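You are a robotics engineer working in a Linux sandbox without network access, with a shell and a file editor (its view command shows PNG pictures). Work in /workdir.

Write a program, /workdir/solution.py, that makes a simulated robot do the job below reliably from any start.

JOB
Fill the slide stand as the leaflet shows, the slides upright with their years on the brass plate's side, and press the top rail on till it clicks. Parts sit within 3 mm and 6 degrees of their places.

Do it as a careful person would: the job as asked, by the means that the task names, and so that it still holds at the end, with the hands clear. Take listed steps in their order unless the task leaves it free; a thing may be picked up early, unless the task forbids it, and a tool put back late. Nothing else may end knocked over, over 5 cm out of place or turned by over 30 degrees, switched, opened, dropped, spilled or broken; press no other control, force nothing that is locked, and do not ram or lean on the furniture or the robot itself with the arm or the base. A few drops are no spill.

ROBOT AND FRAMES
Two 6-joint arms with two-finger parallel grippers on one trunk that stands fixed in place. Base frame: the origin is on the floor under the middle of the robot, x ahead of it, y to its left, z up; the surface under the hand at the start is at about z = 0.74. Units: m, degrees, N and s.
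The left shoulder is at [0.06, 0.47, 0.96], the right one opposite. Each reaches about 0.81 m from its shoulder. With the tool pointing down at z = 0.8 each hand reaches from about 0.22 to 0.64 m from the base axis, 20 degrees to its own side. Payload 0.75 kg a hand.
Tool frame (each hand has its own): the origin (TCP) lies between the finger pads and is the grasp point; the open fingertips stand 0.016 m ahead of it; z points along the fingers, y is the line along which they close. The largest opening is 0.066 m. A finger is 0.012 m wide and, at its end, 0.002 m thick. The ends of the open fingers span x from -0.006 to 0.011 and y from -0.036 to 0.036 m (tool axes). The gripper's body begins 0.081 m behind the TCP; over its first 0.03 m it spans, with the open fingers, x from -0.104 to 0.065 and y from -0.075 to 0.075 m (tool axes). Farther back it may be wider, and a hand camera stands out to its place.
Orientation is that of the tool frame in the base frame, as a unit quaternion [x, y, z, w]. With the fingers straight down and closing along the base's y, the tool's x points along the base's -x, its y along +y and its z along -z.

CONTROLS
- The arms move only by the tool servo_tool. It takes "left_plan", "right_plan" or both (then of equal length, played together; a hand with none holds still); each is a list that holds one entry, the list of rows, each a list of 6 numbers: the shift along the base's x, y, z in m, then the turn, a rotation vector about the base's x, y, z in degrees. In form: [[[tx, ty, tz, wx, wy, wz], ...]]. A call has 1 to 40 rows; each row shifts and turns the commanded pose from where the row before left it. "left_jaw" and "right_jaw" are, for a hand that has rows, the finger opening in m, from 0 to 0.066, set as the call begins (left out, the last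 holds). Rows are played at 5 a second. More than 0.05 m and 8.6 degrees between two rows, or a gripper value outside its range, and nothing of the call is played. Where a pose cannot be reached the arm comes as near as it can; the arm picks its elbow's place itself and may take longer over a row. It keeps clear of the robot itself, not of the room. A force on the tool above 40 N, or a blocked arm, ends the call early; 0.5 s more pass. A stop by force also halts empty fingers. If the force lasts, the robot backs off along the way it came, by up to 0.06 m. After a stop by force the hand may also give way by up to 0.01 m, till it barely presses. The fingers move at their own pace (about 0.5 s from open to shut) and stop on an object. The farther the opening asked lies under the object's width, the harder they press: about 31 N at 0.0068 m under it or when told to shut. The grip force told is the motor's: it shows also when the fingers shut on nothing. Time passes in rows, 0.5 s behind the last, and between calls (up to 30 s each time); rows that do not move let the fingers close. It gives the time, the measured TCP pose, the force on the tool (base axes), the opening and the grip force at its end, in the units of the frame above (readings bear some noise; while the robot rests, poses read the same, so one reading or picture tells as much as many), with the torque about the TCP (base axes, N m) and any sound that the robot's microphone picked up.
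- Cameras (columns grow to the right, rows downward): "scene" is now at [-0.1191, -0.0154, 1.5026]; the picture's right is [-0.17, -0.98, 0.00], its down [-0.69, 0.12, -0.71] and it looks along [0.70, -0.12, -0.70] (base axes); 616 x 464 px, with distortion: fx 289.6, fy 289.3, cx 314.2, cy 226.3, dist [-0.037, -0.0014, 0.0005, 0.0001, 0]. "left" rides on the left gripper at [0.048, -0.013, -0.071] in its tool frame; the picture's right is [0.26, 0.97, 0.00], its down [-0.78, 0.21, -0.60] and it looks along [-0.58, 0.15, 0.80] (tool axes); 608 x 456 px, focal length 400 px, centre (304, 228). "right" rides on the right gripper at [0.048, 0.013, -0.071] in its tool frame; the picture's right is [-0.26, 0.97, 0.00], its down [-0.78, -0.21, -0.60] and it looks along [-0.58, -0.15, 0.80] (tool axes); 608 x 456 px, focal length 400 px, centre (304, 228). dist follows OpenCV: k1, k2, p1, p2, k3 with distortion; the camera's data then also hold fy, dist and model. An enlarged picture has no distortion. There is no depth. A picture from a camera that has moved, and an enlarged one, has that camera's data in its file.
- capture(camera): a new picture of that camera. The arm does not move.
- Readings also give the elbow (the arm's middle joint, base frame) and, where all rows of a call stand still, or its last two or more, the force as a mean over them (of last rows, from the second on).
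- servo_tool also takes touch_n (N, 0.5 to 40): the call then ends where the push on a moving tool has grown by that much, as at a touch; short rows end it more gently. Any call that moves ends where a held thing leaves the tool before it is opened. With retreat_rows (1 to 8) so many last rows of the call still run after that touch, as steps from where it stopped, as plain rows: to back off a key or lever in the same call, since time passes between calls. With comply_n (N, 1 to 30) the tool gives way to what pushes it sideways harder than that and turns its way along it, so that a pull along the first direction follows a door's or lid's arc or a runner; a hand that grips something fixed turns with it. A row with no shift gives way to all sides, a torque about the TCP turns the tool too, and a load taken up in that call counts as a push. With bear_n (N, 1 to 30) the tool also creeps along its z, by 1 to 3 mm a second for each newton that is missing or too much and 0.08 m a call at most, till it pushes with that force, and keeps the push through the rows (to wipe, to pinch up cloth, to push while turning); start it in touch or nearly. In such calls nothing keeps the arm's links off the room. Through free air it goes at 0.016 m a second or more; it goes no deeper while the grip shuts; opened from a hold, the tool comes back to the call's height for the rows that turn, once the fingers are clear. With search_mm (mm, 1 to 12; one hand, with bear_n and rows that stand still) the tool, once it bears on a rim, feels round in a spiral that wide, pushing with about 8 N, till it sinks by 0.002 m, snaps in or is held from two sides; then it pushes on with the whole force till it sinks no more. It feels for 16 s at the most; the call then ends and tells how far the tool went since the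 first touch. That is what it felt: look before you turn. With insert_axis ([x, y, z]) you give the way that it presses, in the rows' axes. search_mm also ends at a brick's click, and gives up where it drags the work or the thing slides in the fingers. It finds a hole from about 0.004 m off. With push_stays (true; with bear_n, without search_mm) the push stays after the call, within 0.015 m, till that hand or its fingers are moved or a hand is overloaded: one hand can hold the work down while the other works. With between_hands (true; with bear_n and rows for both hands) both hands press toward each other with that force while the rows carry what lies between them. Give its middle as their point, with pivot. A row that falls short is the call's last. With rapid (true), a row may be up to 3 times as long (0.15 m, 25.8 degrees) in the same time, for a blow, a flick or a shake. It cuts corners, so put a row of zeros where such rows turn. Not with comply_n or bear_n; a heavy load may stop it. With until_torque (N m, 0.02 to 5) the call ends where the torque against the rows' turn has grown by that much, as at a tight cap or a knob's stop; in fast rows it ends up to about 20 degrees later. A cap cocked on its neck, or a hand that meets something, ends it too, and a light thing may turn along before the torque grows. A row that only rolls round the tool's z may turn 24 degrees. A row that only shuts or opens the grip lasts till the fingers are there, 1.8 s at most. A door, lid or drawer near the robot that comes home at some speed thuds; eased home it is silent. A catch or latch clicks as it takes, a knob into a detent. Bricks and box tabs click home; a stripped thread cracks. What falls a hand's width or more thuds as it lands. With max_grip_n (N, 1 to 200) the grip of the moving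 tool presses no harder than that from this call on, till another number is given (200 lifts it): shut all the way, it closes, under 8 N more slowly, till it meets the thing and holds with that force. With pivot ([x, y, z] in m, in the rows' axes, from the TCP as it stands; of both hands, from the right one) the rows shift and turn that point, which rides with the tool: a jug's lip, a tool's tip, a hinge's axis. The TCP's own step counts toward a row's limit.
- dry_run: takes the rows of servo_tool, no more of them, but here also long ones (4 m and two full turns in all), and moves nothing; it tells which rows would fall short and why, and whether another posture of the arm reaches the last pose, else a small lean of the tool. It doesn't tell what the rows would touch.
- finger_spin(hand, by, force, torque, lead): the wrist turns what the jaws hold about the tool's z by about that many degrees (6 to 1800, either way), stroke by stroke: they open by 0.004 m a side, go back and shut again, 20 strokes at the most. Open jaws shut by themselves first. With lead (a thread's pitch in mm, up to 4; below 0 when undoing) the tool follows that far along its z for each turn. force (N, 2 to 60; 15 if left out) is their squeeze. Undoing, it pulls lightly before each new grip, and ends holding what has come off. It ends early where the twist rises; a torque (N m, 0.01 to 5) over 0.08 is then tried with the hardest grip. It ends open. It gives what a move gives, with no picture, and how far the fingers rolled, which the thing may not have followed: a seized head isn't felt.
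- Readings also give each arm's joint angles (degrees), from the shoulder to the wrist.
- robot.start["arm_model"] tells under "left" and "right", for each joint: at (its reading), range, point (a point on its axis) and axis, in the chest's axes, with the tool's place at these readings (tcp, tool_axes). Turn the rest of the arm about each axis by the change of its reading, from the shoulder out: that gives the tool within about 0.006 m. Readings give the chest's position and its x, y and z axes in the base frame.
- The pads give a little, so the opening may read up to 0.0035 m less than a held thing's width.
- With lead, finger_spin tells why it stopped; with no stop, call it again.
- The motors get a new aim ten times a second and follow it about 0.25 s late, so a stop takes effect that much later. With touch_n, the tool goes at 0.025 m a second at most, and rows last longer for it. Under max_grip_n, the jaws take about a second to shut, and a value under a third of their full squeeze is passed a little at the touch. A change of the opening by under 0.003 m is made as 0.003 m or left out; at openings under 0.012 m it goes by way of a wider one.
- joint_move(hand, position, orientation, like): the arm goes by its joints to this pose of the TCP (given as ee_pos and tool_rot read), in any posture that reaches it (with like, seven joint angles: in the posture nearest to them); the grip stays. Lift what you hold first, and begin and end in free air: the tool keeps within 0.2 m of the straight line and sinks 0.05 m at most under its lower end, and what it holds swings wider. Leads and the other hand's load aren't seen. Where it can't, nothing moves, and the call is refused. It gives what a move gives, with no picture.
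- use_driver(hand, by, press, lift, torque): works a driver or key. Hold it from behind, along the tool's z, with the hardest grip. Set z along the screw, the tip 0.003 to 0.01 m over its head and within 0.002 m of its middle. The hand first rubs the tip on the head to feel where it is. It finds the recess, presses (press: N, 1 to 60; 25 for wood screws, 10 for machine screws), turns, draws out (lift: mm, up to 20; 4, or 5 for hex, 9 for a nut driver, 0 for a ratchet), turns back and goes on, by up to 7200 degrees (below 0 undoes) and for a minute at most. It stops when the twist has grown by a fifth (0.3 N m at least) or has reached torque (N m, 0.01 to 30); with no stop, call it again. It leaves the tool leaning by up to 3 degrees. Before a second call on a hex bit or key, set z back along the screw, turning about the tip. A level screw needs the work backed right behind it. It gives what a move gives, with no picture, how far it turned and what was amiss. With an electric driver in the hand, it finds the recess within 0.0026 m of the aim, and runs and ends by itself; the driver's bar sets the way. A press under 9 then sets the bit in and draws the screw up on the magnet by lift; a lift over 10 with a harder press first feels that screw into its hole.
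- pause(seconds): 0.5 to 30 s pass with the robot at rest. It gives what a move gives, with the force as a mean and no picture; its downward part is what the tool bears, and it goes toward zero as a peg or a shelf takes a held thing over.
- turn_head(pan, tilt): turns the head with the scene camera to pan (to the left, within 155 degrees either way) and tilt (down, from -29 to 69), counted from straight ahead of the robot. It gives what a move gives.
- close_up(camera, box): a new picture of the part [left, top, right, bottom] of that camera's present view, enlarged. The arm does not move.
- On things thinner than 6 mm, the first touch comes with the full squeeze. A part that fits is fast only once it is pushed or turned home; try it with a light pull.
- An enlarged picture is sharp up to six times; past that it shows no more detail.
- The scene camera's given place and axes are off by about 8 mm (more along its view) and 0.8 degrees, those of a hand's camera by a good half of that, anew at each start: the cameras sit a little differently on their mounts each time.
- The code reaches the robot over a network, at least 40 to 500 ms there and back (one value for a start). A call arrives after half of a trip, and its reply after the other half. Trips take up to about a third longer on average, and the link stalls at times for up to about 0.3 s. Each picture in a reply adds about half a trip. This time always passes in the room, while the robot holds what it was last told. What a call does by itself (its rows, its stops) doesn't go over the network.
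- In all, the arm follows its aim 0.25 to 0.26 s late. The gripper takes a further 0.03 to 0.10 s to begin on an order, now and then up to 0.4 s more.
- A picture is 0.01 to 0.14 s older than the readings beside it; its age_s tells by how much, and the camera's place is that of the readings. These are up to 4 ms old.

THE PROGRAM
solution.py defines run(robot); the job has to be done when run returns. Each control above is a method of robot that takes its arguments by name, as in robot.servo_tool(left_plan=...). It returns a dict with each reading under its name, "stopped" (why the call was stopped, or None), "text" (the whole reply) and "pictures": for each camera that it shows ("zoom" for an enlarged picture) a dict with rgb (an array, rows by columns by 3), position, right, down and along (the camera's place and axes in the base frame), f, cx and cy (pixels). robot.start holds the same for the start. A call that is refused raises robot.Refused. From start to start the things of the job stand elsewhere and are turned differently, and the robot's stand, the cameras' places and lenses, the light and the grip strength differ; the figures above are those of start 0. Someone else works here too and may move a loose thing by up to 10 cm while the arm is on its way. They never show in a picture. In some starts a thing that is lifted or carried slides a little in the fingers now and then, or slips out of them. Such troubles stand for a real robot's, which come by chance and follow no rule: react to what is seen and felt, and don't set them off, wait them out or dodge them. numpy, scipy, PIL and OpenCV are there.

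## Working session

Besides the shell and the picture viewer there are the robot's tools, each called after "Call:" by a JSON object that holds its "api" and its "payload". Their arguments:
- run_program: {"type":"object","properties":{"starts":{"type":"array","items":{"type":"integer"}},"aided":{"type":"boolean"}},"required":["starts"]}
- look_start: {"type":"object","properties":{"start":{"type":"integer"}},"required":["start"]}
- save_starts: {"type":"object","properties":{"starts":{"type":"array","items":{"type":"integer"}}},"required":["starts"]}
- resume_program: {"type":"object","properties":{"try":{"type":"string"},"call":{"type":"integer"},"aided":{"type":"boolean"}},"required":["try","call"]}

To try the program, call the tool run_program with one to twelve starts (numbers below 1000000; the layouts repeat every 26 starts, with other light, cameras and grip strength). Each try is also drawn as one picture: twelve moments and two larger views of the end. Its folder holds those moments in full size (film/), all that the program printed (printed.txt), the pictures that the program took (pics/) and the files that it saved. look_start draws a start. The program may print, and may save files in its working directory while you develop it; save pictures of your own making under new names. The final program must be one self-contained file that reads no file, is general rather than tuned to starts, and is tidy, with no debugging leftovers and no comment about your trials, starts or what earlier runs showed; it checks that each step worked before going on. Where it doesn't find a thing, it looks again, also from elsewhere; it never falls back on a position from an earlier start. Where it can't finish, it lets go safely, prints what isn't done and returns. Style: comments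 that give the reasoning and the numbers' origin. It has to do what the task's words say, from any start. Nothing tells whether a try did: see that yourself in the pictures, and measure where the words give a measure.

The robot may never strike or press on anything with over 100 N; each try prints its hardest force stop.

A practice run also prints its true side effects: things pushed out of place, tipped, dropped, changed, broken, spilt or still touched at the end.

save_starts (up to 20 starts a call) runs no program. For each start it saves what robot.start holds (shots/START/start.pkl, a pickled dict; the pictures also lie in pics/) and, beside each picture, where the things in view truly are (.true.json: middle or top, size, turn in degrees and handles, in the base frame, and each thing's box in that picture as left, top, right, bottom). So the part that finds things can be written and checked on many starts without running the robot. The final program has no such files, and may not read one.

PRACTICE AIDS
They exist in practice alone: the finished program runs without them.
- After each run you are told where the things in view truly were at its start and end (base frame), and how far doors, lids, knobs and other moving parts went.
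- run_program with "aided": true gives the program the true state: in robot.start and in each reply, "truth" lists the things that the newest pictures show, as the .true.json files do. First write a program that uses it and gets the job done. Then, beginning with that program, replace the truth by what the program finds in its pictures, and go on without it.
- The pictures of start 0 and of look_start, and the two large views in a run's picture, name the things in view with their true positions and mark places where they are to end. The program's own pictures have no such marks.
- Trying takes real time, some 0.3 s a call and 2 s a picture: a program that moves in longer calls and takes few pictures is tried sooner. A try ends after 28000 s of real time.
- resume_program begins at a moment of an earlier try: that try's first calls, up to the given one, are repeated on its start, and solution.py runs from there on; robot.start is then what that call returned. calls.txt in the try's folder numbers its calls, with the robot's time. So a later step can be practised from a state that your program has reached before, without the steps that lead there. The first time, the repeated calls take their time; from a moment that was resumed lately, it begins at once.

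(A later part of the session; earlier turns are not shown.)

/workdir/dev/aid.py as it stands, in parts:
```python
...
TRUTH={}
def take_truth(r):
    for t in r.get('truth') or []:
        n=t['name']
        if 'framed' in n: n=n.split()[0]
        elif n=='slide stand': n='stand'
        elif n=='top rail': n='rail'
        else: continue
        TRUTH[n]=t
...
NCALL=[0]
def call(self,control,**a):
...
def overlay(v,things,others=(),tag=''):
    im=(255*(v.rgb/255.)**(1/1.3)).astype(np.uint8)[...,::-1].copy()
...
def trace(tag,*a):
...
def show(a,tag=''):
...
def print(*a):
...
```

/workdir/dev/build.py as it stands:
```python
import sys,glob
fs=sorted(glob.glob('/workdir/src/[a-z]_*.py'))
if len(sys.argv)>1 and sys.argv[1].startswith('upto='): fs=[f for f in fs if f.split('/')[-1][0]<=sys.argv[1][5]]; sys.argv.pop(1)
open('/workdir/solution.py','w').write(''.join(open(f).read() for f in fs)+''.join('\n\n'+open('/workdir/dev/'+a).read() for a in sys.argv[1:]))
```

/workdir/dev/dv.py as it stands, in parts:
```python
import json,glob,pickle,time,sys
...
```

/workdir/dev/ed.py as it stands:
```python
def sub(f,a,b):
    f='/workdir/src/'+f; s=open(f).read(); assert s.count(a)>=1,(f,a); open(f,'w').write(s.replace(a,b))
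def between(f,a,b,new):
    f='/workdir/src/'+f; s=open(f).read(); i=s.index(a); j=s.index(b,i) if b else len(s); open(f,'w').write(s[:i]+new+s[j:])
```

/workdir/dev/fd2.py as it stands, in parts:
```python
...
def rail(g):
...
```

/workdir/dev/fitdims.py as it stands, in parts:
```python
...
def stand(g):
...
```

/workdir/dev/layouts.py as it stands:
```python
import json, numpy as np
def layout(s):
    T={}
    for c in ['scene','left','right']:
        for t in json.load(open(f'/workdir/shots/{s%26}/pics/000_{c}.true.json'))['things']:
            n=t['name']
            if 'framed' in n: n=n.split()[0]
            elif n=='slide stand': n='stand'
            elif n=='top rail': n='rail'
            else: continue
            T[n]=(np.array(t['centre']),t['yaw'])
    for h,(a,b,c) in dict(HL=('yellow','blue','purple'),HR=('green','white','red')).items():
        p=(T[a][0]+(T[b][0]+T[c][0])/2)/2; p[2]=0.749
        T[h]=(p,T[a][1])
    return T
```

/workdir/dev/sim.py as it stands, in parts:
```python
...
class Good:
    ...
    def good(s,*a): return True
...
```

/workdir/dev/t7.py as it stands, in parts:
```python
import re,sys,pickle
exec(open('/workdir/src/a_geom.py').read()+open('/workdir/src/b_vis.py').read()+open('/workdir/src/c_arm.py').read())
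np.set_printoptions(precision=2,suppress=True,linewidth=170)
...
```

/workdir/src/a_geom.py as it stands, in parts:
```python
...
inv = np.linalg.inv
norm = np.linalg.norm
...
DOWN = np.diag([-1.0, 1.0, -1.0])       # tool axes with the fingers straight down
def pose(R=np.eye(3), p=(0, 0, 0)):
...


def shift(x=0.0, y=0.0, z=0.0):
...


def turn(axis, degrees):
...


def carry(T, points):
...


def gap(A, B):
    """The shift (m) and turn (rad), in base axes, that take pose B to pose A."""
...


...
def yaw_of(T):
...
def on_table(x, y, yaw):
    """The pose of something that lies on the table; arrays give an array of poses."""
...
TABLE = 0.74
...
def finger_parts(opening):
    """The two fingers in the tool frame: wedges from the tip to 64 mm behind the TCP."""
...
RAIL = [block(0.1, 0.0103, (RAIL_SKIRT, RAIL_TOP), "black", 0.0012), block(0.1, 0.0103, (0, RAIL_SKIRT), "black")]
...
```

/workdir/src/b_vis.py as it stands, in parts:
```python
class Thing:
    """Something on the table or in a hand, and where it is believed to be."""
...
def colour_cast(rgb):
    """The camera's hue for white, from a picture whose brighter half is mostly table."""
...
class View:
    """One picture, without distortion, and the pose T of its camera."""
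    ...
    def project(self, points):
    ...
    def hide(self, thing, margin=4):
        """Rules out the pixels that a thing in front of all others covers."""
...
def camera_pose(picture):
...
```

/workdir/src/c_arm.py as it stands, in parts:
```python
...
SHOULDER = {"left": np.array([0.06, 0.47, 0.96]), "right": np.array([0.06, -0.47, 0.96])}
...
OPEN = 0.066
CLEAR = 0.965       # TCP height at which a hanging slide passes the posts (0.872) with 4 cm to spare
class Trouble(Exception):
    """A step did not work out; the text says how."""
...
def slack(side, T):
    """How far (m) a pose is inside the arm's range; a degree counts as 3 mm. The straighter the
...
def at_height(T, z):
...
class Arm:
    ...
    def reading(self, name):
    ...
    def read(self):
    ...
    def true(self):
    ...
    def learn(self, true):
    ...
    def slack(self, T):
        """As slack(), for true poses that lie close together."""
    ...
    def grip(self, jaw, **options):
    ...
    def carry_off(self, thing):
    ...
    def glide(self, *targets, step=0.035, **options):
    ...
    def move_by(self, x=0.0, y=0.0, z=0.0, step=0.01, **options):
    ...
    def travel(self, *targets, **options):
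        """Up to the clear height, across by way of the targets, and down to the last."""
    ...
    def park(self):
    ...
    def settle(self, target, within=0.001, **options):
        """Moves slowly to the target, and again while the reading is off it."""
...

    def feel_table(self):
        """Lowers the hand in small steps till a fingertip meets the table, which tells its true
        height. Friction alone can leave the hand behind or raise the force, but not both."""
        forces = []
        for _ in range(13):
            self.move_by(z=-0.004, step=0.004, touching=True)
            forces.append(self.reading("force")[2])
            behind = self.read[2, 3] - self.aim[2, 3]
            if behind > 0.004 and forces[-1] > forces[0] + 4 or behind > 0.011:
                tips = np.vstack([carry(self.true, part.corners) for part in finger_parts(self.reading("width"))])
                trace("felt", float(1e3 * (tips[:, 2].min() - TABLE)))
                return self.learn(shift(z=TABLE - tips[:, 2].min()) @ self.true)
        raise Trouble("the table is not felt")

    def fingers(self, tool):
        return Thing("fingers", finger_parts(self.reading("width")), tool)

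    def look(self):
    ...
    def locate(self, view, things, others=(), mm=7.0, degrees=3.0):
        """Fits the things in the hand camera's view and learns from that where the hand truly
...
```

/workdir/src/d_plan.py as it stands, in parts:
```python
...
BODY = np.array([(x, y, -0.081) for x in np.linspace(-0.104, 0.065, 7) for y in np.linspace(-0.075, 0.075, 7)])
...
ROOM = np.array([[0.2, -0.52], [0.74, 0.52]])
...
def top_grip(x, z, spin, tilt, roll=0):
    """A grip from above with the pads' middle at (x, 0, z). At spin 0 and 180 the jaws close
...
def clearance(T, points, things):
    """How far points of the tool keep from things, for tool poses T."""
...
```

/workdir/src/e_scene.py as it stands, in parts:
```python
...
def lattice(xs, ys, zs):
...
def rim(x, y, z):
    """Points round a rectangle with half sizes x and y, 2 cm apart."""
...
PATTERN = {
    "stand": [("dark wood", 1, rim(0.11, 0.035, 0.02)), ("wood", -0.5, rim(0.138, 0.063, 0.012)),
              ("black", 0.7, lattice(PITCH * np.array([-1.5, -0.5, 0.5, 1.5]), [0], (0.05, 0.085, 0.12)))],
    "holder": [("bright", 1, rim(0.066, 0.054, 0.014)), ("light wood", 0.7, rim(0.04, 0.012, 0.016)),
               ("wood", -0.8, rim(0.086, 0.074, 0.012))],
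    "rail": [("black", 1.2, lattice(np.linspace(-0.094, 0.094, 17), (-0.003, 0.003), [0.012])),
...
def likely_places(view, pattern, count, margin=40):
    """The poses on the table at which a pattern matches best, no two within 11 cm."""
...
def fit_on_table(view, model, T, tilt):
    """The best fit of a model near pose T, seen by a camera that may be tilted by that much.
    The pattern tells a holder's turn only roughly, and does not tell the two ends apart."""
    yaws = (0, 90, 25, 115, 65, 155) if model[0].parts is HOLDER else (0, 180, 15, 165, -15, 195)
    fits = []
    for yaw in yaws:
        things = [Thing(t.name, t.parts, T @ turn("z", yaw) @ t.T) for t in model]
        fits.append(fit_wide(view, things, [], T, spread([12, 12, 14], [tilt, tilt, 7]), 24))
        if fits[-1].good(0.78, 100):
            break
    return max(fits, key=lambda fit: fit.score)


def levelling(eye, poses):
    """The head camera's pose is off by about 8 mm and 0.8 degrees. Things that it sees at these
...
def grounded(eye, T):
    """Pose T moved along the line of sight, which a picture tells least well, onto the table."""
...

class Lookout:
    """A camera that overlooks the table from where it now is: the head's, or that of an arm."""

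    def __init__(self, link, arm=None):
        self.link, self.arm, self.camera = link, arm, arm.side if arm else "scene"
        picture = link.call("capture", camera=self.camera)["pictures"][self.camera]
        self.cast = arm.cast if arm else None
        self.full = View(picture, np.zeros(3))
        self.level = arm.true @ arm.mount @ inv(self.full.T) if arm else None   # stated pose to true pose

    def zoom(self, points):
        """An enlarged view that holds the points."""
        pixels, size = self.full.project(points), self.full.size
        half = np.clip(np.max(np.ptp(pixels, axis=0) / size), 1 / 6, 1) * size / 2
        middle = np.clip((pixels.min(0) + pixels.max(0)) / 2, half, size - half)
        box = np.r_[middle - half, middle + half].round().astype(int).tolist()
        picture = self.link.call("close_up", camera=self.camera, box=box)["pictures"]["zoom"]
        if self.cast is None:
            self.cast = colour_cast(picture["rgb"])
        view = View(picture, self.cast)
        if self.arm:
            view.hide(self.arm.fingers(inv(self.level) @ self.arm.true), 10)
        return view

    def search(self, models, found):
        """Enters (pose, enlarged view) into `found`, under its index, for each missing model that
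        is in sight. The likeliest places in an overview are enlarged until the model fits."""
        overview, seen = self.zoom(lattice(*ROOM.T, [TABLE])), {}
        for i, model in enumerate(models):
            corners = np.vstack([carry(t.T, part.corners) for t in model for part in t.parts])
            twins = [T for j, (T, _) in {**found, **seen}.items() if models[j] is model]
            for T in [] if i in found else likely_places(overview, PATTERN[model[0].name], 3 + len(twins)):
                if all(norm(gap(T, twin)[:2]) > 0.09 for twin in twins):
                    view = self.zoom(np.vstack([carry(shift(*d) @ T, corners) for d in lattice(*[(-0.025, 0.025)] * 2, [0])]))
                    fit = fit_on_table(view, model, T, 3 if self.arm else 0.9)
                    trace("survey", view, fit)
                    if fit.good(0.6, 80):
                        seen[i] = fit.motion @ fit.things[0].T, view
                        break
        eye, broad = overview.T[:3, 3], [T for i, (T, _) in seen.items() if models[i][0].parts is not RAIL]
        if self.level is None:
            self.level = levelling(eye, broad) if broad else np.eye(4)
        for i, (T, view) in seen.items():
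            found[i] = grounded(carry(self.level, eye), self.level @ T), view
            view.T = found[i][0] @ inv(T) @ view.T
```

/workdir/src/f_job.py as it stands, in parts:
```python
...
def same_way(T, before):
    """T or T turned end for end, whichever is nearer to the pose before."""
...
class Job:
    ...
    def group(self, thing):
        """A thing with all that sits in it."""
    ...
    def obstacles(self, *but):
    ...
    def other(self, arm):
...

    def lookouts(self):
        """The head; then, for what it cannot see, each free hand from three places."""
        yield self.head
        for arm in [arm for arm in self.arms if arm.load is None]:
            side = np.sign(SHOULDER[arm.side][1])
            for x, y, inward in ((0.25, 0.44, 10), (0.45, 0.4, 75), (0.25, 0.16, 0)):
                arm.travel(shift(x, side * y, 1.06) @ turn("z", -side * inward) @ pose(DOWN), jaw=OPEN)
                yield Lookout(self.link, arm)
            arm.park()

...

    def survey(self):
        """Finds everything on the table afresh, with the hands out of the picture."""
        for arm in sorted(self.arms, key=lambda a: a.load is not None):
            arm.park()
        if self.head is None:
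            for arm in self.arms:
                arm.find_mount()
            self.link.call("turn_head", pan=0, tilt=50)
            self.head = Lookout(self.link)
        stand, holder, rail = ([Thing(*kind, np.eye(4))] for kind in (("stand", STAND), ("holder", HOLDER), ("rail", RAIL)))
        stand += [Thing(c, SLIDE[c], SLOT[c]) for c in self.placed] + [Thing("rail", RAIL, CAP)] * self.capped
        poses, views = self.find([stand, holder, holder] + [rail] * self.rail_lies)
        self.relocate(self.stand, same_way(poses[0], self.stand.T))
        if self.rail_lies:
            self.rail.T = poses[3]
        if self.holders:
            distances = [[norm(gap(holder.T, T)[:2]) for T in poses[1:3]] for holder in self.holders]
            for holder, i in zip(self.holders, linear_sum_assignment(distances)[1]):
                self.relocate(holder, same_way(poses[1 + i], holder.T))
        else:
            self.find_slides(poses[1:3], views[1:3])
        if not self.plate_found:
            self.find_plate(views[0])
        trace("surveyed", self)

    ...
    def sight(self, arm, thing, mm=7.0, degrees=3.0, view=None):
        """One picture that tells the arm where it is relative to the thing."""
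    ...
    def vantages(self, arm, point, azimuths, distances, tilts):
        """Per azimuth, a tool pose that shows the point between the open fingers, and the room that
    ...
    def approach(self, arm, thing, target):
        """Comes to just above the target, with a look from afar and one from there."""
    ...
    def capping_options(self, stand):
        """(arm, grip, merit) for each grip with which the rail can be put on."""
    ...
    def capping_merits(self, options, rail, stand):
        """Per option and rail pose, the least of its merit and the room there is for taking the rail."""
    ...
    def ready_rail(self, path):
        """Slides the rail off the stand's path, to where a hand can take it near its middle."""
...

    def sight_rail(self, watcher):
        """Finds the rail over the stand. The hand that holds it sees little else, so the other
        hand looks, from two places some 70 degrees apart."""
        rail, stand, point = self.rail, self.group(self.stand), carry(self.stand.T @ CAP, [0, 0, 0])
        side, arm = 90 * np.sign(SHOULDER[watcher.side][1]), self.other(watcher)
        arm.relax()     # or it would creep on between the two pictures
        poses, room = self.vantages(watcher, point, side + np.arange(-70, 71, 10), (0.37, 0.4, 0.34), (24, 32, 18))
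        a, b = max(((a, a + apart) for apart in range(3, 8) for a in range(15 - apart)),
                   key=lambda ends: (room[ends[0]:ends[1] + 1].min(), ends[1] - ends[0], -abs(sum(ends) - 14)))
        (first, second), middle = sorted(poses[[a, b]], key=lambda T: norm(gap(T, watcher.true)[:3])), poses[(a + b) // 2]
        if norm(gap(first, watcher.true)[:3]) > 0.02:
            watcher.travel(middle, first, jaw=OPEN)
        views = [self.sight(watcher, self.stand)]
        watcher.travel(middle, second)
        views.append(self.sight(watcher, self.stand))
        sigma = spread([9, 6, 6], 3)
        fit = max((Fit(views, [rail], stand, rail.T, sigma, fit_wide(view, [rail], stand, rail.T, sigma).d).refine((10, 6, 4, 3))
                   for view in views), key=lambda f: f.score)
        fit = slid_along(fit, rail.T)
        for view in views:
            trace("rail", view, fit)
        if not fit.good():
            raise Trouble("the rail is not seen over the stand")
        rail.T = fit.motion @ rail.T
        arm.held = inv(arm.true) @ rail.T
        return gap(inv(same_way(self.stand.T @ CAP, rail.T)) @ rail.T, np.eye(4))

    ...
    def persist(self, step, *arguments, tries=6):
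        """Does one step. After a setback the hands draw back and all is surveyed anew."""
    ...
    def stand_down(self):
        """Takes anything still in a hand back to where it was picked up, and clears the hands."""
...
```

```bash
cd /workdir; cat dev/sim.py; ls dev; python3 - <<'E'
import glob,re
# observed outside moves: truth changes between surveys of things we did not drag
for f in sorted(glob.glob('runs/0[12]*/log.txt')):
    last={}; dragged=None
    for l in open(f):
        m=re.search(r' shove (\w+)',l)
        if m: tgt=m.group(1)
        if ' dragged ' in l: dragged=tgt
        if 'slipped' in l: dragged='rail'
        if ' surveyed ' in l and 'truth' in l:
            for n,x,y,a in re.findall(r'(stand|rail) \[\s*(\S+)\s+(\S+?)\s*\] (\S+)',l.split('truth')[1]):
                p=(float(x),float(y),float(a))
                if n in last and n!=dragged and abs(p[0]-last[n][0])+abs(p[1]-last[n][1])>0.02 and (n in l.split('truth')[0]) and not(n=='rail' and ' rail ' not in l.split('|')[0]): print(f.split('/')[1],n,last[n],'->',p)
                last[n]=p
            dragged=None
E
```

```text
"""Kinematic stand-in: checks the planning of all layouts without the simulator."""
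import sys,os
os.environ['OMP_NUM_THREADS']=os.environ['OPENBLAS_NUM_THREADS']='1'
exec(open('dv.py').read())
VERB='-v' in sys.argv; SHAKE=int(([a[2:] for a in sys.argv if a.startswith('-d')] or [0])[0])
_print=print
exec(open('aid.py').read().replace("Link.call=call","").replace("open('log.txt','w')","open('/dev/null','w')")); print=_print
class R:
    def __init__(s,n): s.start=start(n); s.n=n
class Good:
    share=1; d=np.zeros(6); motion=np.eye(4)
    def good(s,*a): return True
def fake(job):
    L=job.link; L.now=dict(L.now)
    def setp(a,T): L.now[a.side+'_ee_pos']=T[:3,3]; L.now[a.side+'_tool_rot']=Rotation.from_matrix(T[:3,:3]).as_quat()
    def play(a,readings,jaw=None,touching=False,**o):
        NCALL[0]+=1
        for T in readings:
            U=tool_pose(a.side,joints(a.side,T)); job.worst=max(job.worst,norm(gap(U,T)[:3]) if T[2,3]<0.93 else 0)
        if readings: setp(a,U); a.aim=a.read
        if jaw is not None: L.now[a.side+'_width']=jaw
    Arm.play=play; Arm.look=lambda a:None; Arm.feel_table=lambda a:None; Arm.press=lambda a,f:True
    Arm.grip=lambda a,j:SIDE if j>0.04 else 0.0163
    Job.sight=lambda *a,**k:None
    Job.survey=lambda s:[a.park() for a in s.arms]
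    def drag(s,arm,thing,path,G):
        if thing is s.stand and s.origin is None: s.origin=thing.T
        job.legs.append(thing.name[0]+str(len(path))); arm.play(list(path@G)); s.relocate(thing,path[-1]); s.let_go(arm)
    Job.drag=drag; Job.sits=lambda *a:True
    Job.sight_slide=lambda s,arm,target,*a:gap(inv(target)@arm.true@arm.held,np.eye(4))
    def sight_rail(s,w):
        point=carry(s.stand.T@CAP,[0,0,0]); side=90*np.sign(SHOULDER[w.side][1]); arm=s.other(w)
        poses, room = s.vantages(w, point, side + np.arange(-70, 71, 10), (0.37, 0.4, 0.34), (24, 32, 18))
        a, b = max(((a, a + apart) for apart in range(3, 8) for a in range(15 - apart)),key=lambda ends: (room[ends[0]:ends[1] + 1].min(), ends[1] - ends[0], -abs(sum(ends) - 14)))
        P=poses[[a,b,(a+b)//2]]
        way=np.array(swing(w.side,w.home,P[2])+swing(w.side,P[2],P[0])+swing(w.side,P[2],P[1])); job.legs.append(f'({a},{b}) way {hand_clearance(way,arm.true).min():.3f}')
        job.note=f'cap {arm.side[0]} lean {180-lean_of(arm.true):.0f} slack {slack(arm.side,arm.true):.3f} watcher {[round(float(w.slack(p)),3) for p in P]} apart {hand_clearance(np.array(P),arm.true).min():.3f} sep {abs(wrap(yaw_of(P[0])-yaw_of(P[1]))):.0f}'
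        s.rail.T=arm.true@arm.held
        return gap(inv(same_way(s.stand.T@CAP,s.rail.T))@s.rail.T,np.eye(4))
    Job.sight_rail=sight_rail
fit_near=lambda *a:Good(); year_contrast=lambda *a:1.; colour_match=lambda *a:1.
_tr=trace
trace=lambda t,*a: None if a[0] is None or not VERB else _tr(t,*a)
def one(n):
    t0=time.time(); job=Job(R(n)); job.worst=0; job.legs=[]; job.note=''; fake(job); job.survey()
    for k,(c,y) in layout(n).items(): TRUTH[k]=dict(centre=c,yaw=y)
    job.link.call=lambda *a,**k:None
    true_survey(job)
    if SHAKE:
        rng=np.random.default_rng(n+100*SHAKE)
        for _ in range(200):
            a=rng.uniform(0,7); T=shift(*rng.uniform(.05,.1)*np.array([np.cos(a),np.sin(a)]))@job.stand.T
            pts=carry(T,rim(.12,.045,0.005))
            if clearance(np.eye(4),pts,job.obstacles(job.stand))>0.01 and pts[:,0].min()>0.2 and pts[:,0].max()<0.74: job.stand.T=T; break
    home=job.stand.T
    try:
        for c in COLOURS: job.fill(c)
        w=job.stand.T; job.cap(); job.legs.append('|'); job.put_back()
        return f"{n} ok {' '.join(job.legs)} {w[:2,3].round(2)} {yaw_of(w):.0f} clip {job.worst:.3f} {job.note} {time.time()-t0:.0f}s"
    except Trouble as e: return f'{n} TROUBLE {e} {job.legs}'
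if __name__=='__main__':
    import multiprocessing as mp
    with mp.Pool(os.cpu_count()) as p:
        for r in p.imap(one,[int(a) for a in sys.argv[1:] if a.isdigit()] or range(26)): print(r)
aid.py
build.py
colours.py
dv.py
e1.py
e10.py
e11.py
e2.py
e3.py
e4.py
e5.py
e6.py
e7.py
e8.py
e9.py
ed.py
fd2.py
finger.pkl
fitdims.py
fitfinger.py
kin0.py
layouts.py
mount.pkl
ov.py
ov2.py
p.py
railset.pkl
rd.py
rp.py
sheet.py
sim.py
slips.py
state12.pkl
t1.py
t11.py
t12.py
t13.py
t14.py
t15.py
t16.py
t17.pkl
t17.py
t18.py
t19.py
t2.py
t20.py
t21.py
t22.py
t23.py
t24.py
t25.py
t3.py
t4.py
t5.py
t6.py
t7.py
t8.py
vis0.py
xlib.py
018_start101 stand (0.427, -0.034, -74.0) -> (0.333, -0.048, -122.0)
018_start101 stand (0.333, -0.048, -122.0) -> (0.352, -0.065, -152.0)
018_start102 stand (0.491, 0.013, -73.0) -> (0.381, 0.1, -15.0)
018_start102 rail (0.292, -0.001, 81.0) -> (0.29, -0.074, 104.0)
018_start104 rail (0.351, -0.113, 37.0) -> (0.346, -0.26, -9.0)
018_start104 stand (0.588, -0.123, -40.0) -> (0.346, -0.041, -140.0)
018_start106 stand (0.428, 0.104, -118.0) -> (0.334, 0.096, -50.0)
018_start21 stand (0.401, -0.015, -7.0) -> (0.35, 0.061, 7.0)
018_start21 rail (0.601, 0.012, 106.0) -> (0.589, -0.019, 89.0)
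018_start21 rail (0.589, -0.019, 89.0) -> (0.605, -0.012, 91.0)
019_start108 stand (0.553, 0.074, -93.0) -> (0.454, 0.087, -90.0)
022_start109 stand (0.549, -0.02, 46.0) -> (0.508, 0.023, 41.0)
022_start114 stand (0.381, -0.19, 83.0) -> (0.376, -0.278, 82.0)
022_start116 rail (0.535, -0.027, 73.0) -> (0.462, 0.017, 75.0)
023_start118 stand (0.425, -0.165, 106.0) -> (0.393, -0.206, 106.0)
023_start125 rail (0.601, 0.012, 106.0) -> (0.642, 0.049, 107.0)
```

```bash
cd /workdir/dev; cat > p.py <<'E'
from ed import *
between('e_scene.py','class Lookout:',None,'''class Lookout:
    """A camera that overlooks the table from where it now is: the head's, or that of an arm."""

    def __init__(self, link, arm=None):
        self.link, self.arm, self.camera = link, arm, arm.side if arm else "scene"
        picture = link.call("capture", camera=self.camera)["pictures"][self.camera]
        self.cast = arm.cast if arm else None
        self.full = View(picture, np.zeros(3), arm and arm.true @ arm.mount)
        self.level = self.full.T @ inv(camera_pose(picture))        # stated pose to true pose
        self.levelled = arm is not None

    def zoom(self, points):
        """An enlarged view that holds the points."""
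        pixels, size = self.full.project(points), self.full.size
        half = np.clip(np.max(np.ptp(pixels, axis=0) / size), 1 / 6, 1) * size / 2
        middle = np.clip((pixels.min(0) + pixels.max(0)) / 2, half, size - half)
        box = np.r_[middle - half, middle + half].round().astype(int).tolist()
        picture = self.link.call("close_up", camera=self.camera, box=box)["pictures"]["zoom"]
        if self.cast is None:
            self.cast = colour_cast(picture["rgb"])
        view = View(picture, self.cast, self.level @ camera_pose(picture))
        if self.arm:
            view.hide(self.arm.fingers(self.arm.true), 10)
        return view

    def search(self, models, found):
        """Enters (pose, enlarged view) into `found`, under its index, for each missing model that
        is in sight. The likeliest places in an overview are enlarged until the model fits."""
        overview, seen = self.zoom(lattice(*ROOM.T, [TABLE])), {}
        for i, model in enumerate(models):
            corners = np.vstack([carry(t.T, part.corners) for t in model for part in t.parts])
            twins = [T for j, (T, _) in {**found, **seen}.items() if models[j] is model]
            for T in [] if i in found else likely_places(overview, PATTERN[model[0].name], 3 + len(twins)):
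                if all(norm(gap(T, twin)[:2]) > 0.09 for twin in twins):
                    view = self.zoom(np.vstack([carry(shift(*d) @ T, corners) for d in lattice(*[(-0.025, 0.025)] * 2, [0])]))
                    fit = fit_on_table(view, model, T, 2 if self.arm else 0.9)
                    trace("survey", view, fit)
                    # The rail has a small outline, part of which any dark edge will fit.
                    if fit.good(0.8 if self.arm else 0.66, 45) if model[0].parts is RAIL else fit.good(0.6, 80):
                        seen[i] = fit.motion @ fit.things[0].T, view
                        break
        motion, broad = np.eye(4), [T for i, (T, _) in seen.items() if models[i][0].parts is not RAIL]
        if broad and not self.levelled:
            motion, self.levelled = levelling(overview.T[:3, 3], broad), True
            self.level, self.full.T = motion @ self.level, motion @ self.full.T
        for i, (T, view) in seen.items():
            found[i] = grounded(self.full.T[:3, 3], motion @ T), view
            view.T = found[i][0] @ inv(T) @ view.T
''')
sub('e_scene.py','if fits[-1].good(0.78, 100):','if fits[-1].good(0.8, 55 if model[0].parts is RAIL else 100):')
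between('f_job.py','    def lookouts(self):','    def survey(self):','''    def lookouts(self, known):
        """The head; then, for what it cannot see, each free hand from three places. The things
        known so far tell a hand which way its camera truly looks."""
        yield self.head
        for arm in [arm for arm in self.arms if arm.load is None]:
            side = np.sign(SHOULDER[arm.side][1])
            for x, y, inward in ((0.25, 0.44, 10), (0.45, 0.4, 75), (0.25, 0.16, 0)):
                arm.travel(shift(x, side * y, 1.06) @ turn("z", -side * inward) @ pose(DOWN), jaw=OPEN)
                if known:
                    arm.locate(arm.look(), known)
                yield Lookout(self.link, arm)
            arm.park()

    def find(self, models):
        """The poses of the models (things in the frame of the first) and a view of each."""
        found, known = {}, []
        for lookout in self.lookouts(known):
            lookout.search(models, found)
            if len(found) == len(models):
                return zip(*[found[i] for i in range(len(models))])
            known[:] = [Thing(t.name, t.parts, T @ t.T) for i, (T, _) in found.items() for t in models[i]]
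        raise Trouble(f"the {next(m for i, m in enumerate(models) if i not in found)[0].name} is nowhere to be seen")

''')
E
python3 p.py; cat dv.py; cat e10.py e11.py | head -60; grep -n "level" aid.py rp.py t2*.py | head
```

```text
import json,glob,pickle,time,sys
for _f in sorted(glob.glob('/workdir/src/[a-y]_*.py')): exec(compile(open(_f).read(),_f,'exec'))
from layouts import layout
np.set_printoptions(precision=4,suppress=True,linewidth=170)
def pic(f):
    p=json.load(open(f.replace('.png','.json'))); p['rgb']=cv2.imread(f)[...,::-1].copy(); return p
def rp(run,i): return pic(glob.glob(f'/workdir/runs/{run}*/pics/{i:03d}_*.png')[0])
def start(s): return pickle.load(open(f'/workdir/shots/{s}/start.pkl','rb'))
def mmdeg(d): return np.r_[d[:3]*1e3,np.degrees(d[3:])].round(2)
def overlay(v,things,others=(),gain=1.3):
    im=(255*(v.rgb/255.)**(1/gain)).astype(np.uint8)[...,::-1].copy()
    P,N,S=outline(v,things,others,step=3.0); U=v.project(P)
    for u in U[v.shows(U)].round().astype(int): im[u[1],u[0]]=(0,255,0)
    return im[:456,:608]
def grid(ims,c=3,s=1,out='/workdir/pics/s.png'):
    ims=[cv2.resize(i,None,fx=s,fy=s,interpolation=cv2.INTER_AREA) if s!=1 else i for i in ims]
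    while len(ims)%c: ims.append(np.zeros_like(ims[0]))
    cv2.imwrite(out,np.vstack([np.hstack(ims[i:i+c]) for i in range(0,len(ims),c)]))
def run(robot):
    link=Link(robot); arm=Arm.__new__(Arm); arm.__dict__.update(link=link,side='right',sense=np.zeros(6),errors=[]); arm.resume()
    start=arm.read; q=posture('right',start)[1]
    J=np.array([gap(tool_pose('right',q+0.01*e),tool_pose('right',q)) for e in np.eye(6)]).T/np.radians(0.01)
    give=J@(J[2]/np.array([150,280,250,50,150,10])); print('give per 10 N',mmdeg(10*give))
    trim=np.zeros(6)
    for f in (5,10,14,18,21,24,27,30,33):
        r=arm.play(route('right',arm.aim,nudge(start,trim-f*give),0.004),touching=True)
        drift=gap(arm.read,start); print(f,'drift',mmdeg(drift),arm.reading('force')); tr(link,'stand','rail')
        trim[:2]-=1.0*drift[:2]
        if 'snap' in r['text'] or arm.reading('force')[2]>35: break
    arm.play(route('right',arm.aim,at_height(start,arm.read[2,3]),0.008),touching=True); print(mmdeg(gap(arm.read,start)),arm.reading('force')); tr(link,'stand','rail')
    arm.grip(0.045); tr(link,'stand','rail')
def run(robot):
    VERBOSE[0]=True
    link=Link(robot); arms=[Arm(link,s) for s in SHOULDER]
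    for a in arms: a.park()
    a=arms[0]; T=pose(DOWN,(0.33,0.02,0.95))@turn('z',60); a.travel(T); rng=np.random.default_rng(1)
    for k in range(10):
        d=rng.normal(size=6)*spread(4,1)
        before=a.read; want=nudge(a.aim,d)
        a.play(route(a.side,a.aim,want,0.012)); r1=a.read; a.relax(); r0=a.read; out=[(1e3*gap(r0,r1)[:3]).round(1).tolist()]
        for _ in range(2):
            link.call('pause',seconds=2.5); out.append((1e3*gap(a.read,r0)[:3]).round(1).tolist())
        print('step',(d[:3]*1e3).round().tolist(),'miss',(1e3*gap(r0,want)[:3]).round(1).tolist(),'then',*out)
        a.aim=a.read
aid.py:61:        head=job.head.cast,level=job.head.level,
aid.py:74:    job.head=Lookout(job.link); job.head.cast=st['head']; job.head.level=st['level']
t22.py:16:        f=fit_on_table(v,[Thing('s',parts,T)],(0,15,-15)); U=grounded(carry(st['level'],ov.T[:3,3]),st['level']@f.motion@f.things[0].T); out.append(f'{f.share:.2f}/{f.points} {U[:2,3].round(3)} {yaw_of(U):.0f}')
```

```bash
cd /workdir/dev; cat > p.py <<'E'
from ed import *
sub('f_job.py','''    def sight_rail(self, watcher):''','''    def tip_rail(self, arm, side):
        """Lays the held rail down on the face at its +y or -y side (1 or -1). The hand cannot lie
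        flat on the table; but at 66 degrees the rail is past its balance, and settles by itself."""
        places = on_table(*lattice(np.arange(0.3, 0.6, 0.03), np.arange(-0.42, 0.43, 0.03), np.arange(0, 360, 15)).T)
        tools = places @ shift(z=0.0094) @ turn("x", -66 * side) @ inv(arm.held)
        hand = np.vstack([BODY[::2] + [0, 0, z] for z in (0.04, 0, -0.06, -0.12)])
        room = np.min([arm.slack(tools), arm.slack(at_height(np.eye(4), CLEAR - TABLE) @ tools),
                       arm.slack(places @ top_grip(0, 0.009, 0, 0)), clearance(tools, hand, self.obstacles()) - 0.02,
                       clearance(places, rim(0.1, 0.03, 0.01), self.obstacles()) - 0.02], axis=0)
        if room.max() < 0.01:
            raise Trouble("there is no room to turn the rail over")
        best = np.argmax(np.minimum(room, 0.04) - 0.02 * norm(places[:, :3, 3] - arm.true[:3, 3], axis=1))
        trace("tip", arm, side, tools[best], room[best])
        self.other(arm).park()
        arm.travel(shift(z=0.03) @ tools[best])
        trace("tipping", arm)
        arm.feel_down()
        arm.move_by(z=0.003)
        trace("tipping", arm)
        arm.load = None
        arm.grip(0.034)
        trace("tipping", arm)
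        arm.glide(shift(z=0.005) @ arm.true @ shift(z=-0.04), step=0.008)
        self.rail.T = places[best]

    def sight_rail(self, watcher):''')
between('c_arm.py','    def feel_table(self):','    def fingers(self, tool):','''    def feel_down(self):
        """Lowers the hand in small steps till it meets something. Friction alone can leave the
        hand behind or raise the force, but not both."""
        forces = []
        for _ in range(13):
            self.move_by(z=-0.004, step=0.004, touching=True)
            forces.append(self.reading("force")[2])
            behind = self.read[2, 3] - self.aim[2, 3]
            if behind > 0.004 and forces[-1] > forces[0] + 4 or behind > 0.011:
                return
        raise Trouble("the table is not felt")

    def feel_table(self):
        """Touches the table with a fingertip, which tells the hand's true height."""
        self.feel_down()
        tips = np.vstack([carry(self.true, part.corners) for part in finger_parts(self.reading("width"))])
        trace("felt", float(1e3 * (tips[:, 2].min() - TABLE)))
        self.learn(shift(z=TABLE - tips[:, 2].min()) @ self.true)

''')
E
python3 p.py; cat > e12.py <<'E'
_trace=trace
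JOB=[None]
def trace(tag,*a):
    if tag=='tipping':
        arm=a[0]; show(arm,'tipping'); v=JOB[0].head.zoom(carry(arm.true,lattice((-.12,.12),(-.1,.1),(-.2,.05)))); overlay(v,[arm.fingers(arm.true)],(),'tip'); print('   truth',TRUTH.get('rail'))
    else: _trace(tag,*a)
def keep(v,T,tag):
    v.likeness_of,v.edges_of={},{}
    pickle.dump(dict(rgb=v.rgb.astype(np.uint8),light=v.light.astype(np.float16),free=v.free,camT=v.T,f=v.f,centre=v.centre,T=T,tag=tag,truth=TRUTH.get('rail')),open(f'rv_{NCALL[0]}.pkl','wb'))
def run(robot):
    take_truth(robot.start); job=JOB[0]=Job(robot); job.survey(); job.in_doubt=False
    state=[None]
    def once():
        job.ready_rail([job.stand.T])
        options = job.capping_options(job.stand.T)
        arm, G, _ = options[job.capping_merits(options, job.rail.T[None], job.stand.T).argmax()]
        job.head.zoom(lattice(*ROOM.T,[TABLE])); print('   truth',TRUTH['rail'])
        job.other(arm).park()
        eye=SHOULDER[arm.side]+[0.2,0,0]; face=np.sign(carry(inv(job.rail.T),eye)[1])
        for f in (face,-face):
            P,room=job.vantages(arm,carry(job.rail.T,[0,0,0.01]),yaw_of(job.rail.T)+f*np.array([90,70,110,55,125]),[0.25],(10,20,0,30))
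            print('vantage',f,room)
            if room.max()>0.005:
                arm.travel(P[room.argmax()],jaw=OPEN); v=job.sight(arm,job.rail); keep(v,job.rail.T,'side')
        target=job.rail.T@G; v=job.approach(arm,job.rail,target); keep(v,job.rail.T,'top')
        arm.settle(shift(z=0.022) @ target, 0.002, jaw=0.054); arm.feel_table(); arm.glide(target, step=0.005); print('width',arm.grip(0))
        arm.carry_off(job.rail); arm.move_by(z=0.02)
        job.tip_rail(arm,1); before=job.rail.T; job.survey(); job.rail.T=same_way(job.rail.T,before)
    for k in range(4): job.persist(once,tries=2)
    job.stand_down(); job.head.zoom(lattice(*ROOM.T,[TABLE])); print('   truth',TRUTH['rail']); print('DONE')
E
cd ..; python3 dev/build.py aid.py e12.py; python3 - <<'E'
import sys; sys.path.insert(0,'dev')
from layouts import layout
for n in range(26):
    L=layout(n); print(n,[(k,[round(x,2) for x in L[k][0][:2]],round(L[k][1])) for k in ('stand','rail')])
E
```

```text
0 [('stand', [np.float64(0.59), np.float64(-0.12)], -40), ('rail', [np.float64(0.35), np.float64(-0.11)], 37)]
1 [('stand', [np.float64(0.54), np.float64(-0.01)], 40), ('rail', [np.float64(0.36), np.float64(0.14)], -105)]
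2 [('stand', [np.float64(0.43), np.float64(0.1)], -118), ('rail', [np.float64(0.58), np.float64(0.0)], -76)]
3 [('stand', [np.float64(0.36), np.float64(-0.14)], 109), ('rail', [np.float64(0.37), np.float64(0.2)], -97)]
4 [('stand', [np.float64(0.55), np.float64(0.07)], -93), ('rail', [np.float64(0.4), np.float64(0.18)], 142)]
5 [('stand', [np.float64(0.55), np.float64(-0.02)], 46), ('rail', [np.float64(0.38), np.float64(0.2)], 103)]
6 [('stand', [np.float64(0.58), np.float64(0.09)], -68), ('rail', [np.float64(0.31), np.float64(0.0)], 84)]
7 [('stand', [np.float64(0.58), np.float64(0.05)], -107), ('rail', [np.float64(0.39), np.float64(0.17)], 114)]
8 [('stand', [np.float64(0.57), np.float64(0.03)], 87), ('rail', [np.float64(0.36), np.float64(-0.03)], -51)]
9 [('stand', [np.float64(0.56), np.float64(-0.1)], 85), ('rail', [np.float64(0.4), np.float64(0.11)], 90)]
10 [('stand', [np.float64(0.38), np.float64(-0.19)], 83), ('rail', [np.float64(0.63), np.float64(-0.22)], -75)]
11 [('stand', [np.float64(0.52), np.float64(0.03)], -89), ('rail', [np.float64(0.35), np.float64(0.09)], 13)]
12 [('stand', [np.float64(0.38), np.float64(0.04)], 85), ('rail', [np.float64(0.55), np.float64(-0.03)], 75)]
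13 [('stand', [np.float64(0.48), np.float64(0.01)], -39), ('rail', [np.float64(0.41), np.float64(0.28)], 93)]
14 [('stand', [np.float64(0.58), np.float64(-0.13)], 34), ('rail', [np.float64(0.37), np.float64(-0.22)], -86)]
15 [('stand', [np.float64(0.53), np.float64(-0.02)], 32), ('rail', [np.float64(0.44), np.float64(-0.25)], -67)]
16 [('stand', [np.float64(0.36), np.float64(0.1)], 105), ('rail', [np.float64(0.55), np.float64(-0.09)], 17)]
17 [('stand', [np.float64(0.58), np.float64(-0.15)], -105), ('rail', [np.float64(0.36), np.float64(-0.24)], -5)]
18 [('stand', [np.float64(0.52), np.float64(-0.07)], 57), ('rail', [np.float64(0.36), np.float64(-0.03)], 103)]
19 [('stand', [np.float64(0.53), np.float64(-0.11)], -79), ('rail', [np.float64(0.38), np.float64(-0.14)], 72)]
20 [('stand', [np.float64(0.54), np.float64(-0.0)], -78), ('rail', [np.float64(0.42), np.float64(-0.14)], -102)]
21 [('stand', [np.float64(0.4), np.float64(-0.02)], -7), ('rail', [np.float64(0.6), np.float64(0.01)], 106)]
22 [('stand', [np.float64(0.56), np.float64(-0.11)], -61), ('rail', [np.float64(0.36), np.float64(-0.09)], 115)]
23 [('stand', [np.float64(0.43), np.float64(-0.03)], -74), ('rail', [np.float64(0.67), np.float64(-0.3)], 85)]
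24 [('stand', [np.float64(0.49), np.float64(0.01)], -73), ('rail', [np.float64(0.29), np.float64(-0.0)], 81)]
25 [('stand', [np.float64(0.42), np.float64(-0.09)], -175), ('rail', [np.float64(0.41), np.float64(0.04)], -157)]
```

Call:
{"api": "run_program", "payload": {"starts": [5], "aided": true}}

```text
start 5: the program ran to its end; ended at 300 s after 176 calls; force stops 6, the hardest at 46 N; side effects: none; picture: runs/024_start5/film.png
truly, at the start (base frame, m): slide stand middle [0.549, -0.02, 0.806], turned 46.0 degrees; red framed slide middle [0.47, -0.307, 0.773], turned -104.0 degrees; yellow framed slide middle [0.614, 0.254, 0.773], turned -58.0 degrees; blue framed slide middle [0.534, 0.249, 0.773], turned -58.0 degrees; green framed slide middle [0.547, -0.287, 0.773], turned -104.0 degrees; white framed slide middle [0.489, -0.233, 0.773], turned -104.0 degrees; purple framed slide middle [0.574, 0.185, 0.773], turned -58.0 degrees; top rail middle [0.383, 0.199, 0.749], turned 103.0 degrees; slide holder middle [0.513, -0.279, 0.749], turned -104.0 degrees; slide holder middle [0.584, 0.235, 0.749], turned -58.0 degrees
truly, at the end (base frame, m): slide stand middle [0.549, -0.02, 0.806], turned 46.0 degrees; red framed slide middle [0.47, -0.307, 0.773], turned -104.0 degrees; yellow framed slide middle [0.614, 0.254, 0.773], turned -58.0 degrees; blue framed slide middle [0.534, 0.249, 0.773], turned -58.0 degrees; green framed slide middle [0.547, -0.287, 0.773], turned -104.0 degrees; white framed slide middle [0.489, -0.233, 0.773], turned -104.0 degrees; purple framed slide middle [0.574, 0.185, 0.773], turned -58.0 degrees; top rail middle [0.306, -0.404, 0.749], turned -42.0 degrees; slide holder middle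 [0.513, -0.279, 0.749], turned -104.0 degrees
p); the commanded pose is now the measured on
79 Setback: the right arm was stopped: stopped in row 3 (right hand): the force on the tool passed its limit at 40 N (the readings are from after the stop); the commanded
   truth {'name': 'top rail', 'centre': [0.338, 0.154, 0.749], 'size': [0.2, 0.021, 0.019], 'yaw': 88.0, 'tilt': 0, 'foot_top_z': [0.74, 0.759]}
   STOP 100 stopped in row 3 (right hand): the force on the tool passed its limit at 40 N (the readings are from after the stop); the commanded pose is now the measured o
100 Setback: the right arm was stopped: stopped in row 3 (right hand): the force on the tool passed its limit at 40 N (the readings are from after the stop); the commande
   truth {'name': 'top rail', 'centre': [0.338, 0.154, 0.749], 'size': [0.2, 0.021, 0.019], 'yaw': 88.0, 'tilt': 0, 'foot_top_z': [0.74, 0.759]}
   STOP 119 stopped in row 3 (right hand): the force on the tool passed its limit at 40 N (the readings are from after the stop); the commanded pose is now the measured o
119 Setback: the right arm was stopped: stopped in row 3 (right hand): the force on the tool passed its limit at 40 N (the readings are from after the stop); the commande
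   truth {'name': 'top rail', 'centre': [0.338, 0.154, 0.749], 'size': [0.2, 0.021, 0.019], 'yaw': 88.0, 'tilt': 0, 'foot_top_z': [0.74, 0.759]}
   STOP 138 stopped in row 3 (right hand): the force on the tool passed its limit at 40 N (the readings are from after the stop); the commanded pose is now the measured o
138 Setback: the right arm was stopped: stopped in row 3 (right hand): the force on the tool passed its limit at 40 N (the readings are from after the stop); the commande
   truth {'name': 'top rail', 'centre': [0.338, 0.154, 0.749], 'size': [0.2, 0.021, 0.019], 'yaw': 88.0, 'tilt': 0, 'foot_top_z': [0.74, 0.759]}
163 Setback: the right arm fell short of its aim.
   truth {'name': 'top rail', 'centre': [0.272, -0.437, 1.037], 'size': [0.2, 0.021, 0.019], 'yaw': -4.0, 'tilt': 29, 'foot_top_z': [0.98, 1.094]}
   SOUND 170 heard: thud
   STOP 170 stopped in row 26 (right hand): the arm was blocked (arm near the robot's body); the commanded pose is now the measured one
170 Setback: the right arm was stopped: stopped in row 26 (right hand): the arm was blocked (arm near the robot's body); the commanded pose is now the measured one.
   truth {'name': 'top rail', 'centre': [0.306, -0.404, 0.749], 'size': [0.2, 0.021, 0.019], 'yaw': -42.0, 'tilt': 180, 'foot_top_z': [0.74, 0.759]}
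DONE
```

```bash
cd /workdir; grep -v "survey " runs/024_start5/log.txt | cut -c1-200 | head -70
```

```text
 11 plate 1.0 8.508 0.022
 11 surveyed stand [ 0.557 -0.022] 47 holder [ 0.523 -0.281] -104 holder [0.587 0.234] -58 rail [0.387 0.195] 103 | truth stand [ 0.549 -0.02 ] 46 rail [0.383 0.199] 103
 11 shove rail left x 0.003 z-axis [ 0.  0. -1.] y-axis [0. 1. 0.] 4/4 [0.3869 0.1951] 103 -> [0.3419 0.1501] 88
 13 ov4 locate rail 1.00/73 [ 2.3  7.8 -2.4  0.1  0.4  3. ]
 15 ov5 locate rail 0.99/96 [ 0.4 -2.   2.4 -0.   0.7  0.2]
 24 felt 1.617
 27 dragged [0.343 0.149] 88
 36 surveyed stand [ 0.557 -0.022] 47 holder [ 0.523 -0.281] -104 holder [0.588 0.233] -58 rail [0.343 0.151] 88 | truth stand [ 0.549 -0.02 ] 46 rail [0.338 0.154] 88
   truth {'name': 'top rail', 'centre': [0.338, 0.154, 0.749], 'size': [0.2, 0.021, 0.019], 'yaw': 88.0, 'tilt': 0, 'foot_top_z': [0.74, 0.759]}
vantage 1.0 [-0.0524 -0.1156  0.01   -0.1381  0.01  ]
 39 ov10 locate rail 0.98/51 [  3.2  13.1 -23.7   0.2  -3.1  -2.4]
vantage -1.0 [-0.0975 -0.1271 -0.0646 -0.1454 -0.0314]
 41 ov11 locate rail 0.79/61 [  8.7  -6.6 -16.6  -0.1  -2.6  -3.3]
   STOP 42 stopped in row 6 (right hand): the force on the tool passed its limit at 40 N (the readings are from after the stop); the commanded pose is now the measured one
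42 Setback: the right arm was stopped: stopped in row 6 (right hand): the force on the tool passed its limit at 40 N (the readings are from after the stop); the commanded pose is now the measured one.
 50 surveyed stand [ 0.557 -0.022] 47 holder [ 0.523 -0.281] -104 holder [0.588 0.233] -58 rail [0.343 0.151] 88 | truth stand [ 0.549 -0.02 ] 46 rail [0.338 0.154] 88
   truth {'name': 'top rail', 'centre': [0.338, 0.154, 0.749], 'size': [0.2, 0.021, 0.019], 'yaw': 88.0, 'tilt': 0, 'foot_top_z': [0.74, 0.759]}
vantage 1.0 [-0.048  -0.0997  0.01   -0.1221  0.01  ]
 53 ov16 locate rail 0.98/42 [ 0.1 -0.6 -2.4  0.   0.3 -0.3]
vantage -1.0 [-0.0972 -0.1269 -0.0643 -0.1451 -0.0301]
 55 ov17 locate rail 0.71/58 [ 5.2 -4.  12.6  0.  -1.   0.2]
 59 ov18 locate rail 0.72/74 [ 1.8  0.2 17.1  0.   2.3 -0.5]
   STOP 60 stopped in row 2 (right hand): the force on the tool passed its limit at 46 N (the readings are from after the stop); the commanded pose is now the measured one
60 Setback: the right arm was stopped: stopped in row 2 (right hand): the force on the tool passed its limit at 46 N (the readings are from after the stop); the commanded pose is now the measured one.
 68 surveyed stand [ 0.557 -0.022] 47 holder [ 0.523 -0.281] -104 holder [0.588 0.233] -58 rail [0.343 0.151] 88 | truth stand [ 0.549 -0.02 ] 46 rail [0.338 0.154] 88
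   truth {'name': 'top rail', 'centre': [0.338, 0.154, 0.749], 'size': [0.2, 0.021, 0.019], 'yaw': 88.0, 'tilt': 0, 'foot_top_z': [0.74, 0.759]}
vantage 1.0 [-0.0495 -0.1009  0.01   -0.1233  0.01  ]
 71 ov23 locate rail 0.98/41 [-1.  -1.7 -0.4  0.  -0.   0. ]
vantage -1.0 [-0.1046 -0.1341 -0.0718 -0.1523 -0.036 ]
 73 ov24 locate rail 0.78/59 [ 3.8  2.9 -8.6 -0.   0.7 -0.3]
 75 ov25 locate rail 0.71/63 [ 1.7  1.1 -2.4 -0.  -0.7  0.5]
   STOP 79 stopped in row 3 (right hand): the force on the tool passed its limit at 40 N (the readings are from after the stop); the commanded pose is now the measured one
79 Setback: the right arm was stopped: stopped in row 3 (right hand): the force on the tool passed its limit at 40 N (the readings are from after the stop); the commanded pose is now the measured one.
 87 surveyed stand [ 0.557 -0.022] 47 holder [ 0.523 -0.281] -104 holder [0.588 0.233] -58 rail [0.343 0.151] 88 | truth stand [ 0.549 -0.02 ] 46 rail [0.338 0.154] 88
   truth {'name': 'top rail', 'centre': [0.338, 0.154, 0.749], 'size': [0.2, 0.021, 0.019], 'yaw': 88.0, 'tilt': 0, 'foot_top_z': [0.74, 0.759]}
vantage 1.0 [-0.0492 -0.1007  0.01   -0.1232  0.01  ]
 90 ov30 locate rail 0.97/39 [ 0.2  0.3  0.4 -0.  -0.  -0.1]
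vantage -1.0 [-0.1055 -0.1351 -0.0727 -0.1534 -0.0368]
 92 ov31 locate rail 0.79/62 [ 1.9  2.1 -5.5 -0.   1.4 -0.2]
 94 ov32 locate rail 0.77/65 [ 4.5 -1.2  3.6 -0.  -0.2  0.1]
   STOP 100 stopped in row 3 (right hand): the force on the tool passed its limit at 40 N (the readings are from after the stop); the commanded pose is now the measured one
100 Setback: the right arm was stopped: stopped in row 3 (right hand): the force on the tool passed its limit at 40 N (the readings are from after the stop); the commanded pose is now the measured one
108 surveyed stand [ 0.557 -0.022] 47 holder [ 0.523 -0.281] -104 holder [0.588 0.233] -58 rail [0.343 0.151] 88 | truth stand [ 0.549 -0.02 ] 46 rail [0.338 0.154] 88
   truth {'name': 'top rail', 'centre': [0.338, 0.154, 0.749], 'size': [0.2, 0.021, 0.019], 'yaw': 88.0, 'tilt': 0, 'foot_top_z': [0.74, 0.759]}
vantage 1.0 [-0.0496 -0.101   0.01   -0.1234  0.01  ]
111 ov37 locate rail 0.98/43 [ 0.3 -0.5 -0.2  0.   0.1  0.1]
vantage -1.0 [-0.108  -0.1376 -0.0751 -0.1559 -0.0389]
113 ov38 locate rail 0.79/61 [ 3.2  2.8 -7.2 -0.1  1.1 -0. ]
115 ov39 locate rail 0.75/73 [ 1.1  1.4  0.9 -0.   0.6 -0.1]
   STOP 119 stopped in row 3 (right hand): the force on the tool passed its limit at 40 N (the readings are from after the stop); the commanded pose is now the measured one
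119 Setback: the right arm was stopped: stopped in row 3 (right hand): the force on the tool passed its limit at 40 N (the readings are from after the stop); the commanded pose is now the measured one
127 surveyed stand [ 0.557 -0.022] 47 holder [ 0.523 -0.281] -104 holder [0.588 0.233] -58 rail [0.343 0.151] 88 | truth stand [ 0.549 -0.02 ] 46 rail [0.338 0.154] 88
   truth {'name': 'top rail', 'centre': [0.338, 0.154, 0.749], 'size': [0.2, 0.021, 0.019], 'yaw': 88.0, 'tilt': 0, 'foot_top_z': [0.74, 0.759]}
vantage 1.0 [-0.0496 -0.1012  0.01   -0.1237  0.01  ]
130 ov44 locate rail 0.97/40 [-0.3 -0.3 -0.4  0.   0.1  0. ]
vantage -1.0 [-0.1086 -0.1382 -0.0757 -0.1565 -0.0394]
132 ov45 locate rail 0.77/61 [ 3.6  1.8 -5.6 -0.   0.1  0.1]
134 ov46 locate rail 0.73/67 [ 0.6  0.4  0.1 -0.  -0.1  0.2]
   STOP 138 stopped in row 3 (right hand): the force on the tool passed its limit at 40 N (the readings are from after the stop); the commanded pose is now the measured one
138 Setback: the right arm was stopped: stopped in row 3 (right hand): the force on the tool passed its limit at 40 N (the readings are from after the stop); the commanded pose is now the measured one
146 surveyed stand [ 0.557 -0.022] 47 holder [ 0.523 -0.281] -104 holder [0.588 0.233] -58 rail [0.343 0.151] 88 | truth stand [ 0.549 -0.02 ] 46 rail [0.338 0.154] 88
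   truth {'name': 'top rail', 'centre': [0.338, 0.154, 0.749], 'size': [0.2, 0.021, 0.019], 'yaw': 88.0, 'tilt': 0, 'foot_top_z': [0.74, 0.759]}
vantage 1.0 [-0.0495 -0.1011  0.01   -0.1235  0.01  ]
149 ov51 locate rail 1.00/39 [ 0.8  0.4  0.8 -0.   0.1 -0.2]
vantage -1.0 [-0.1084 -0.138  -0.0755 -0.1563 -0.0393]
151 ov52 locate rail 0.75/59 [ 6.5 -0.5 -5.1 -0.1 -1.3  0.2]
153 ov53 locate rail 0.77/64 [ 4.7 -0.7  0.8 -0.  -0.3 -0. ]
159 felt 32.33
width 0.0203
162 tip right 1 (array([ 0.256, -0.083,  0.753]), array([ 0.93,  0.03, -0.37])) 0.044
```

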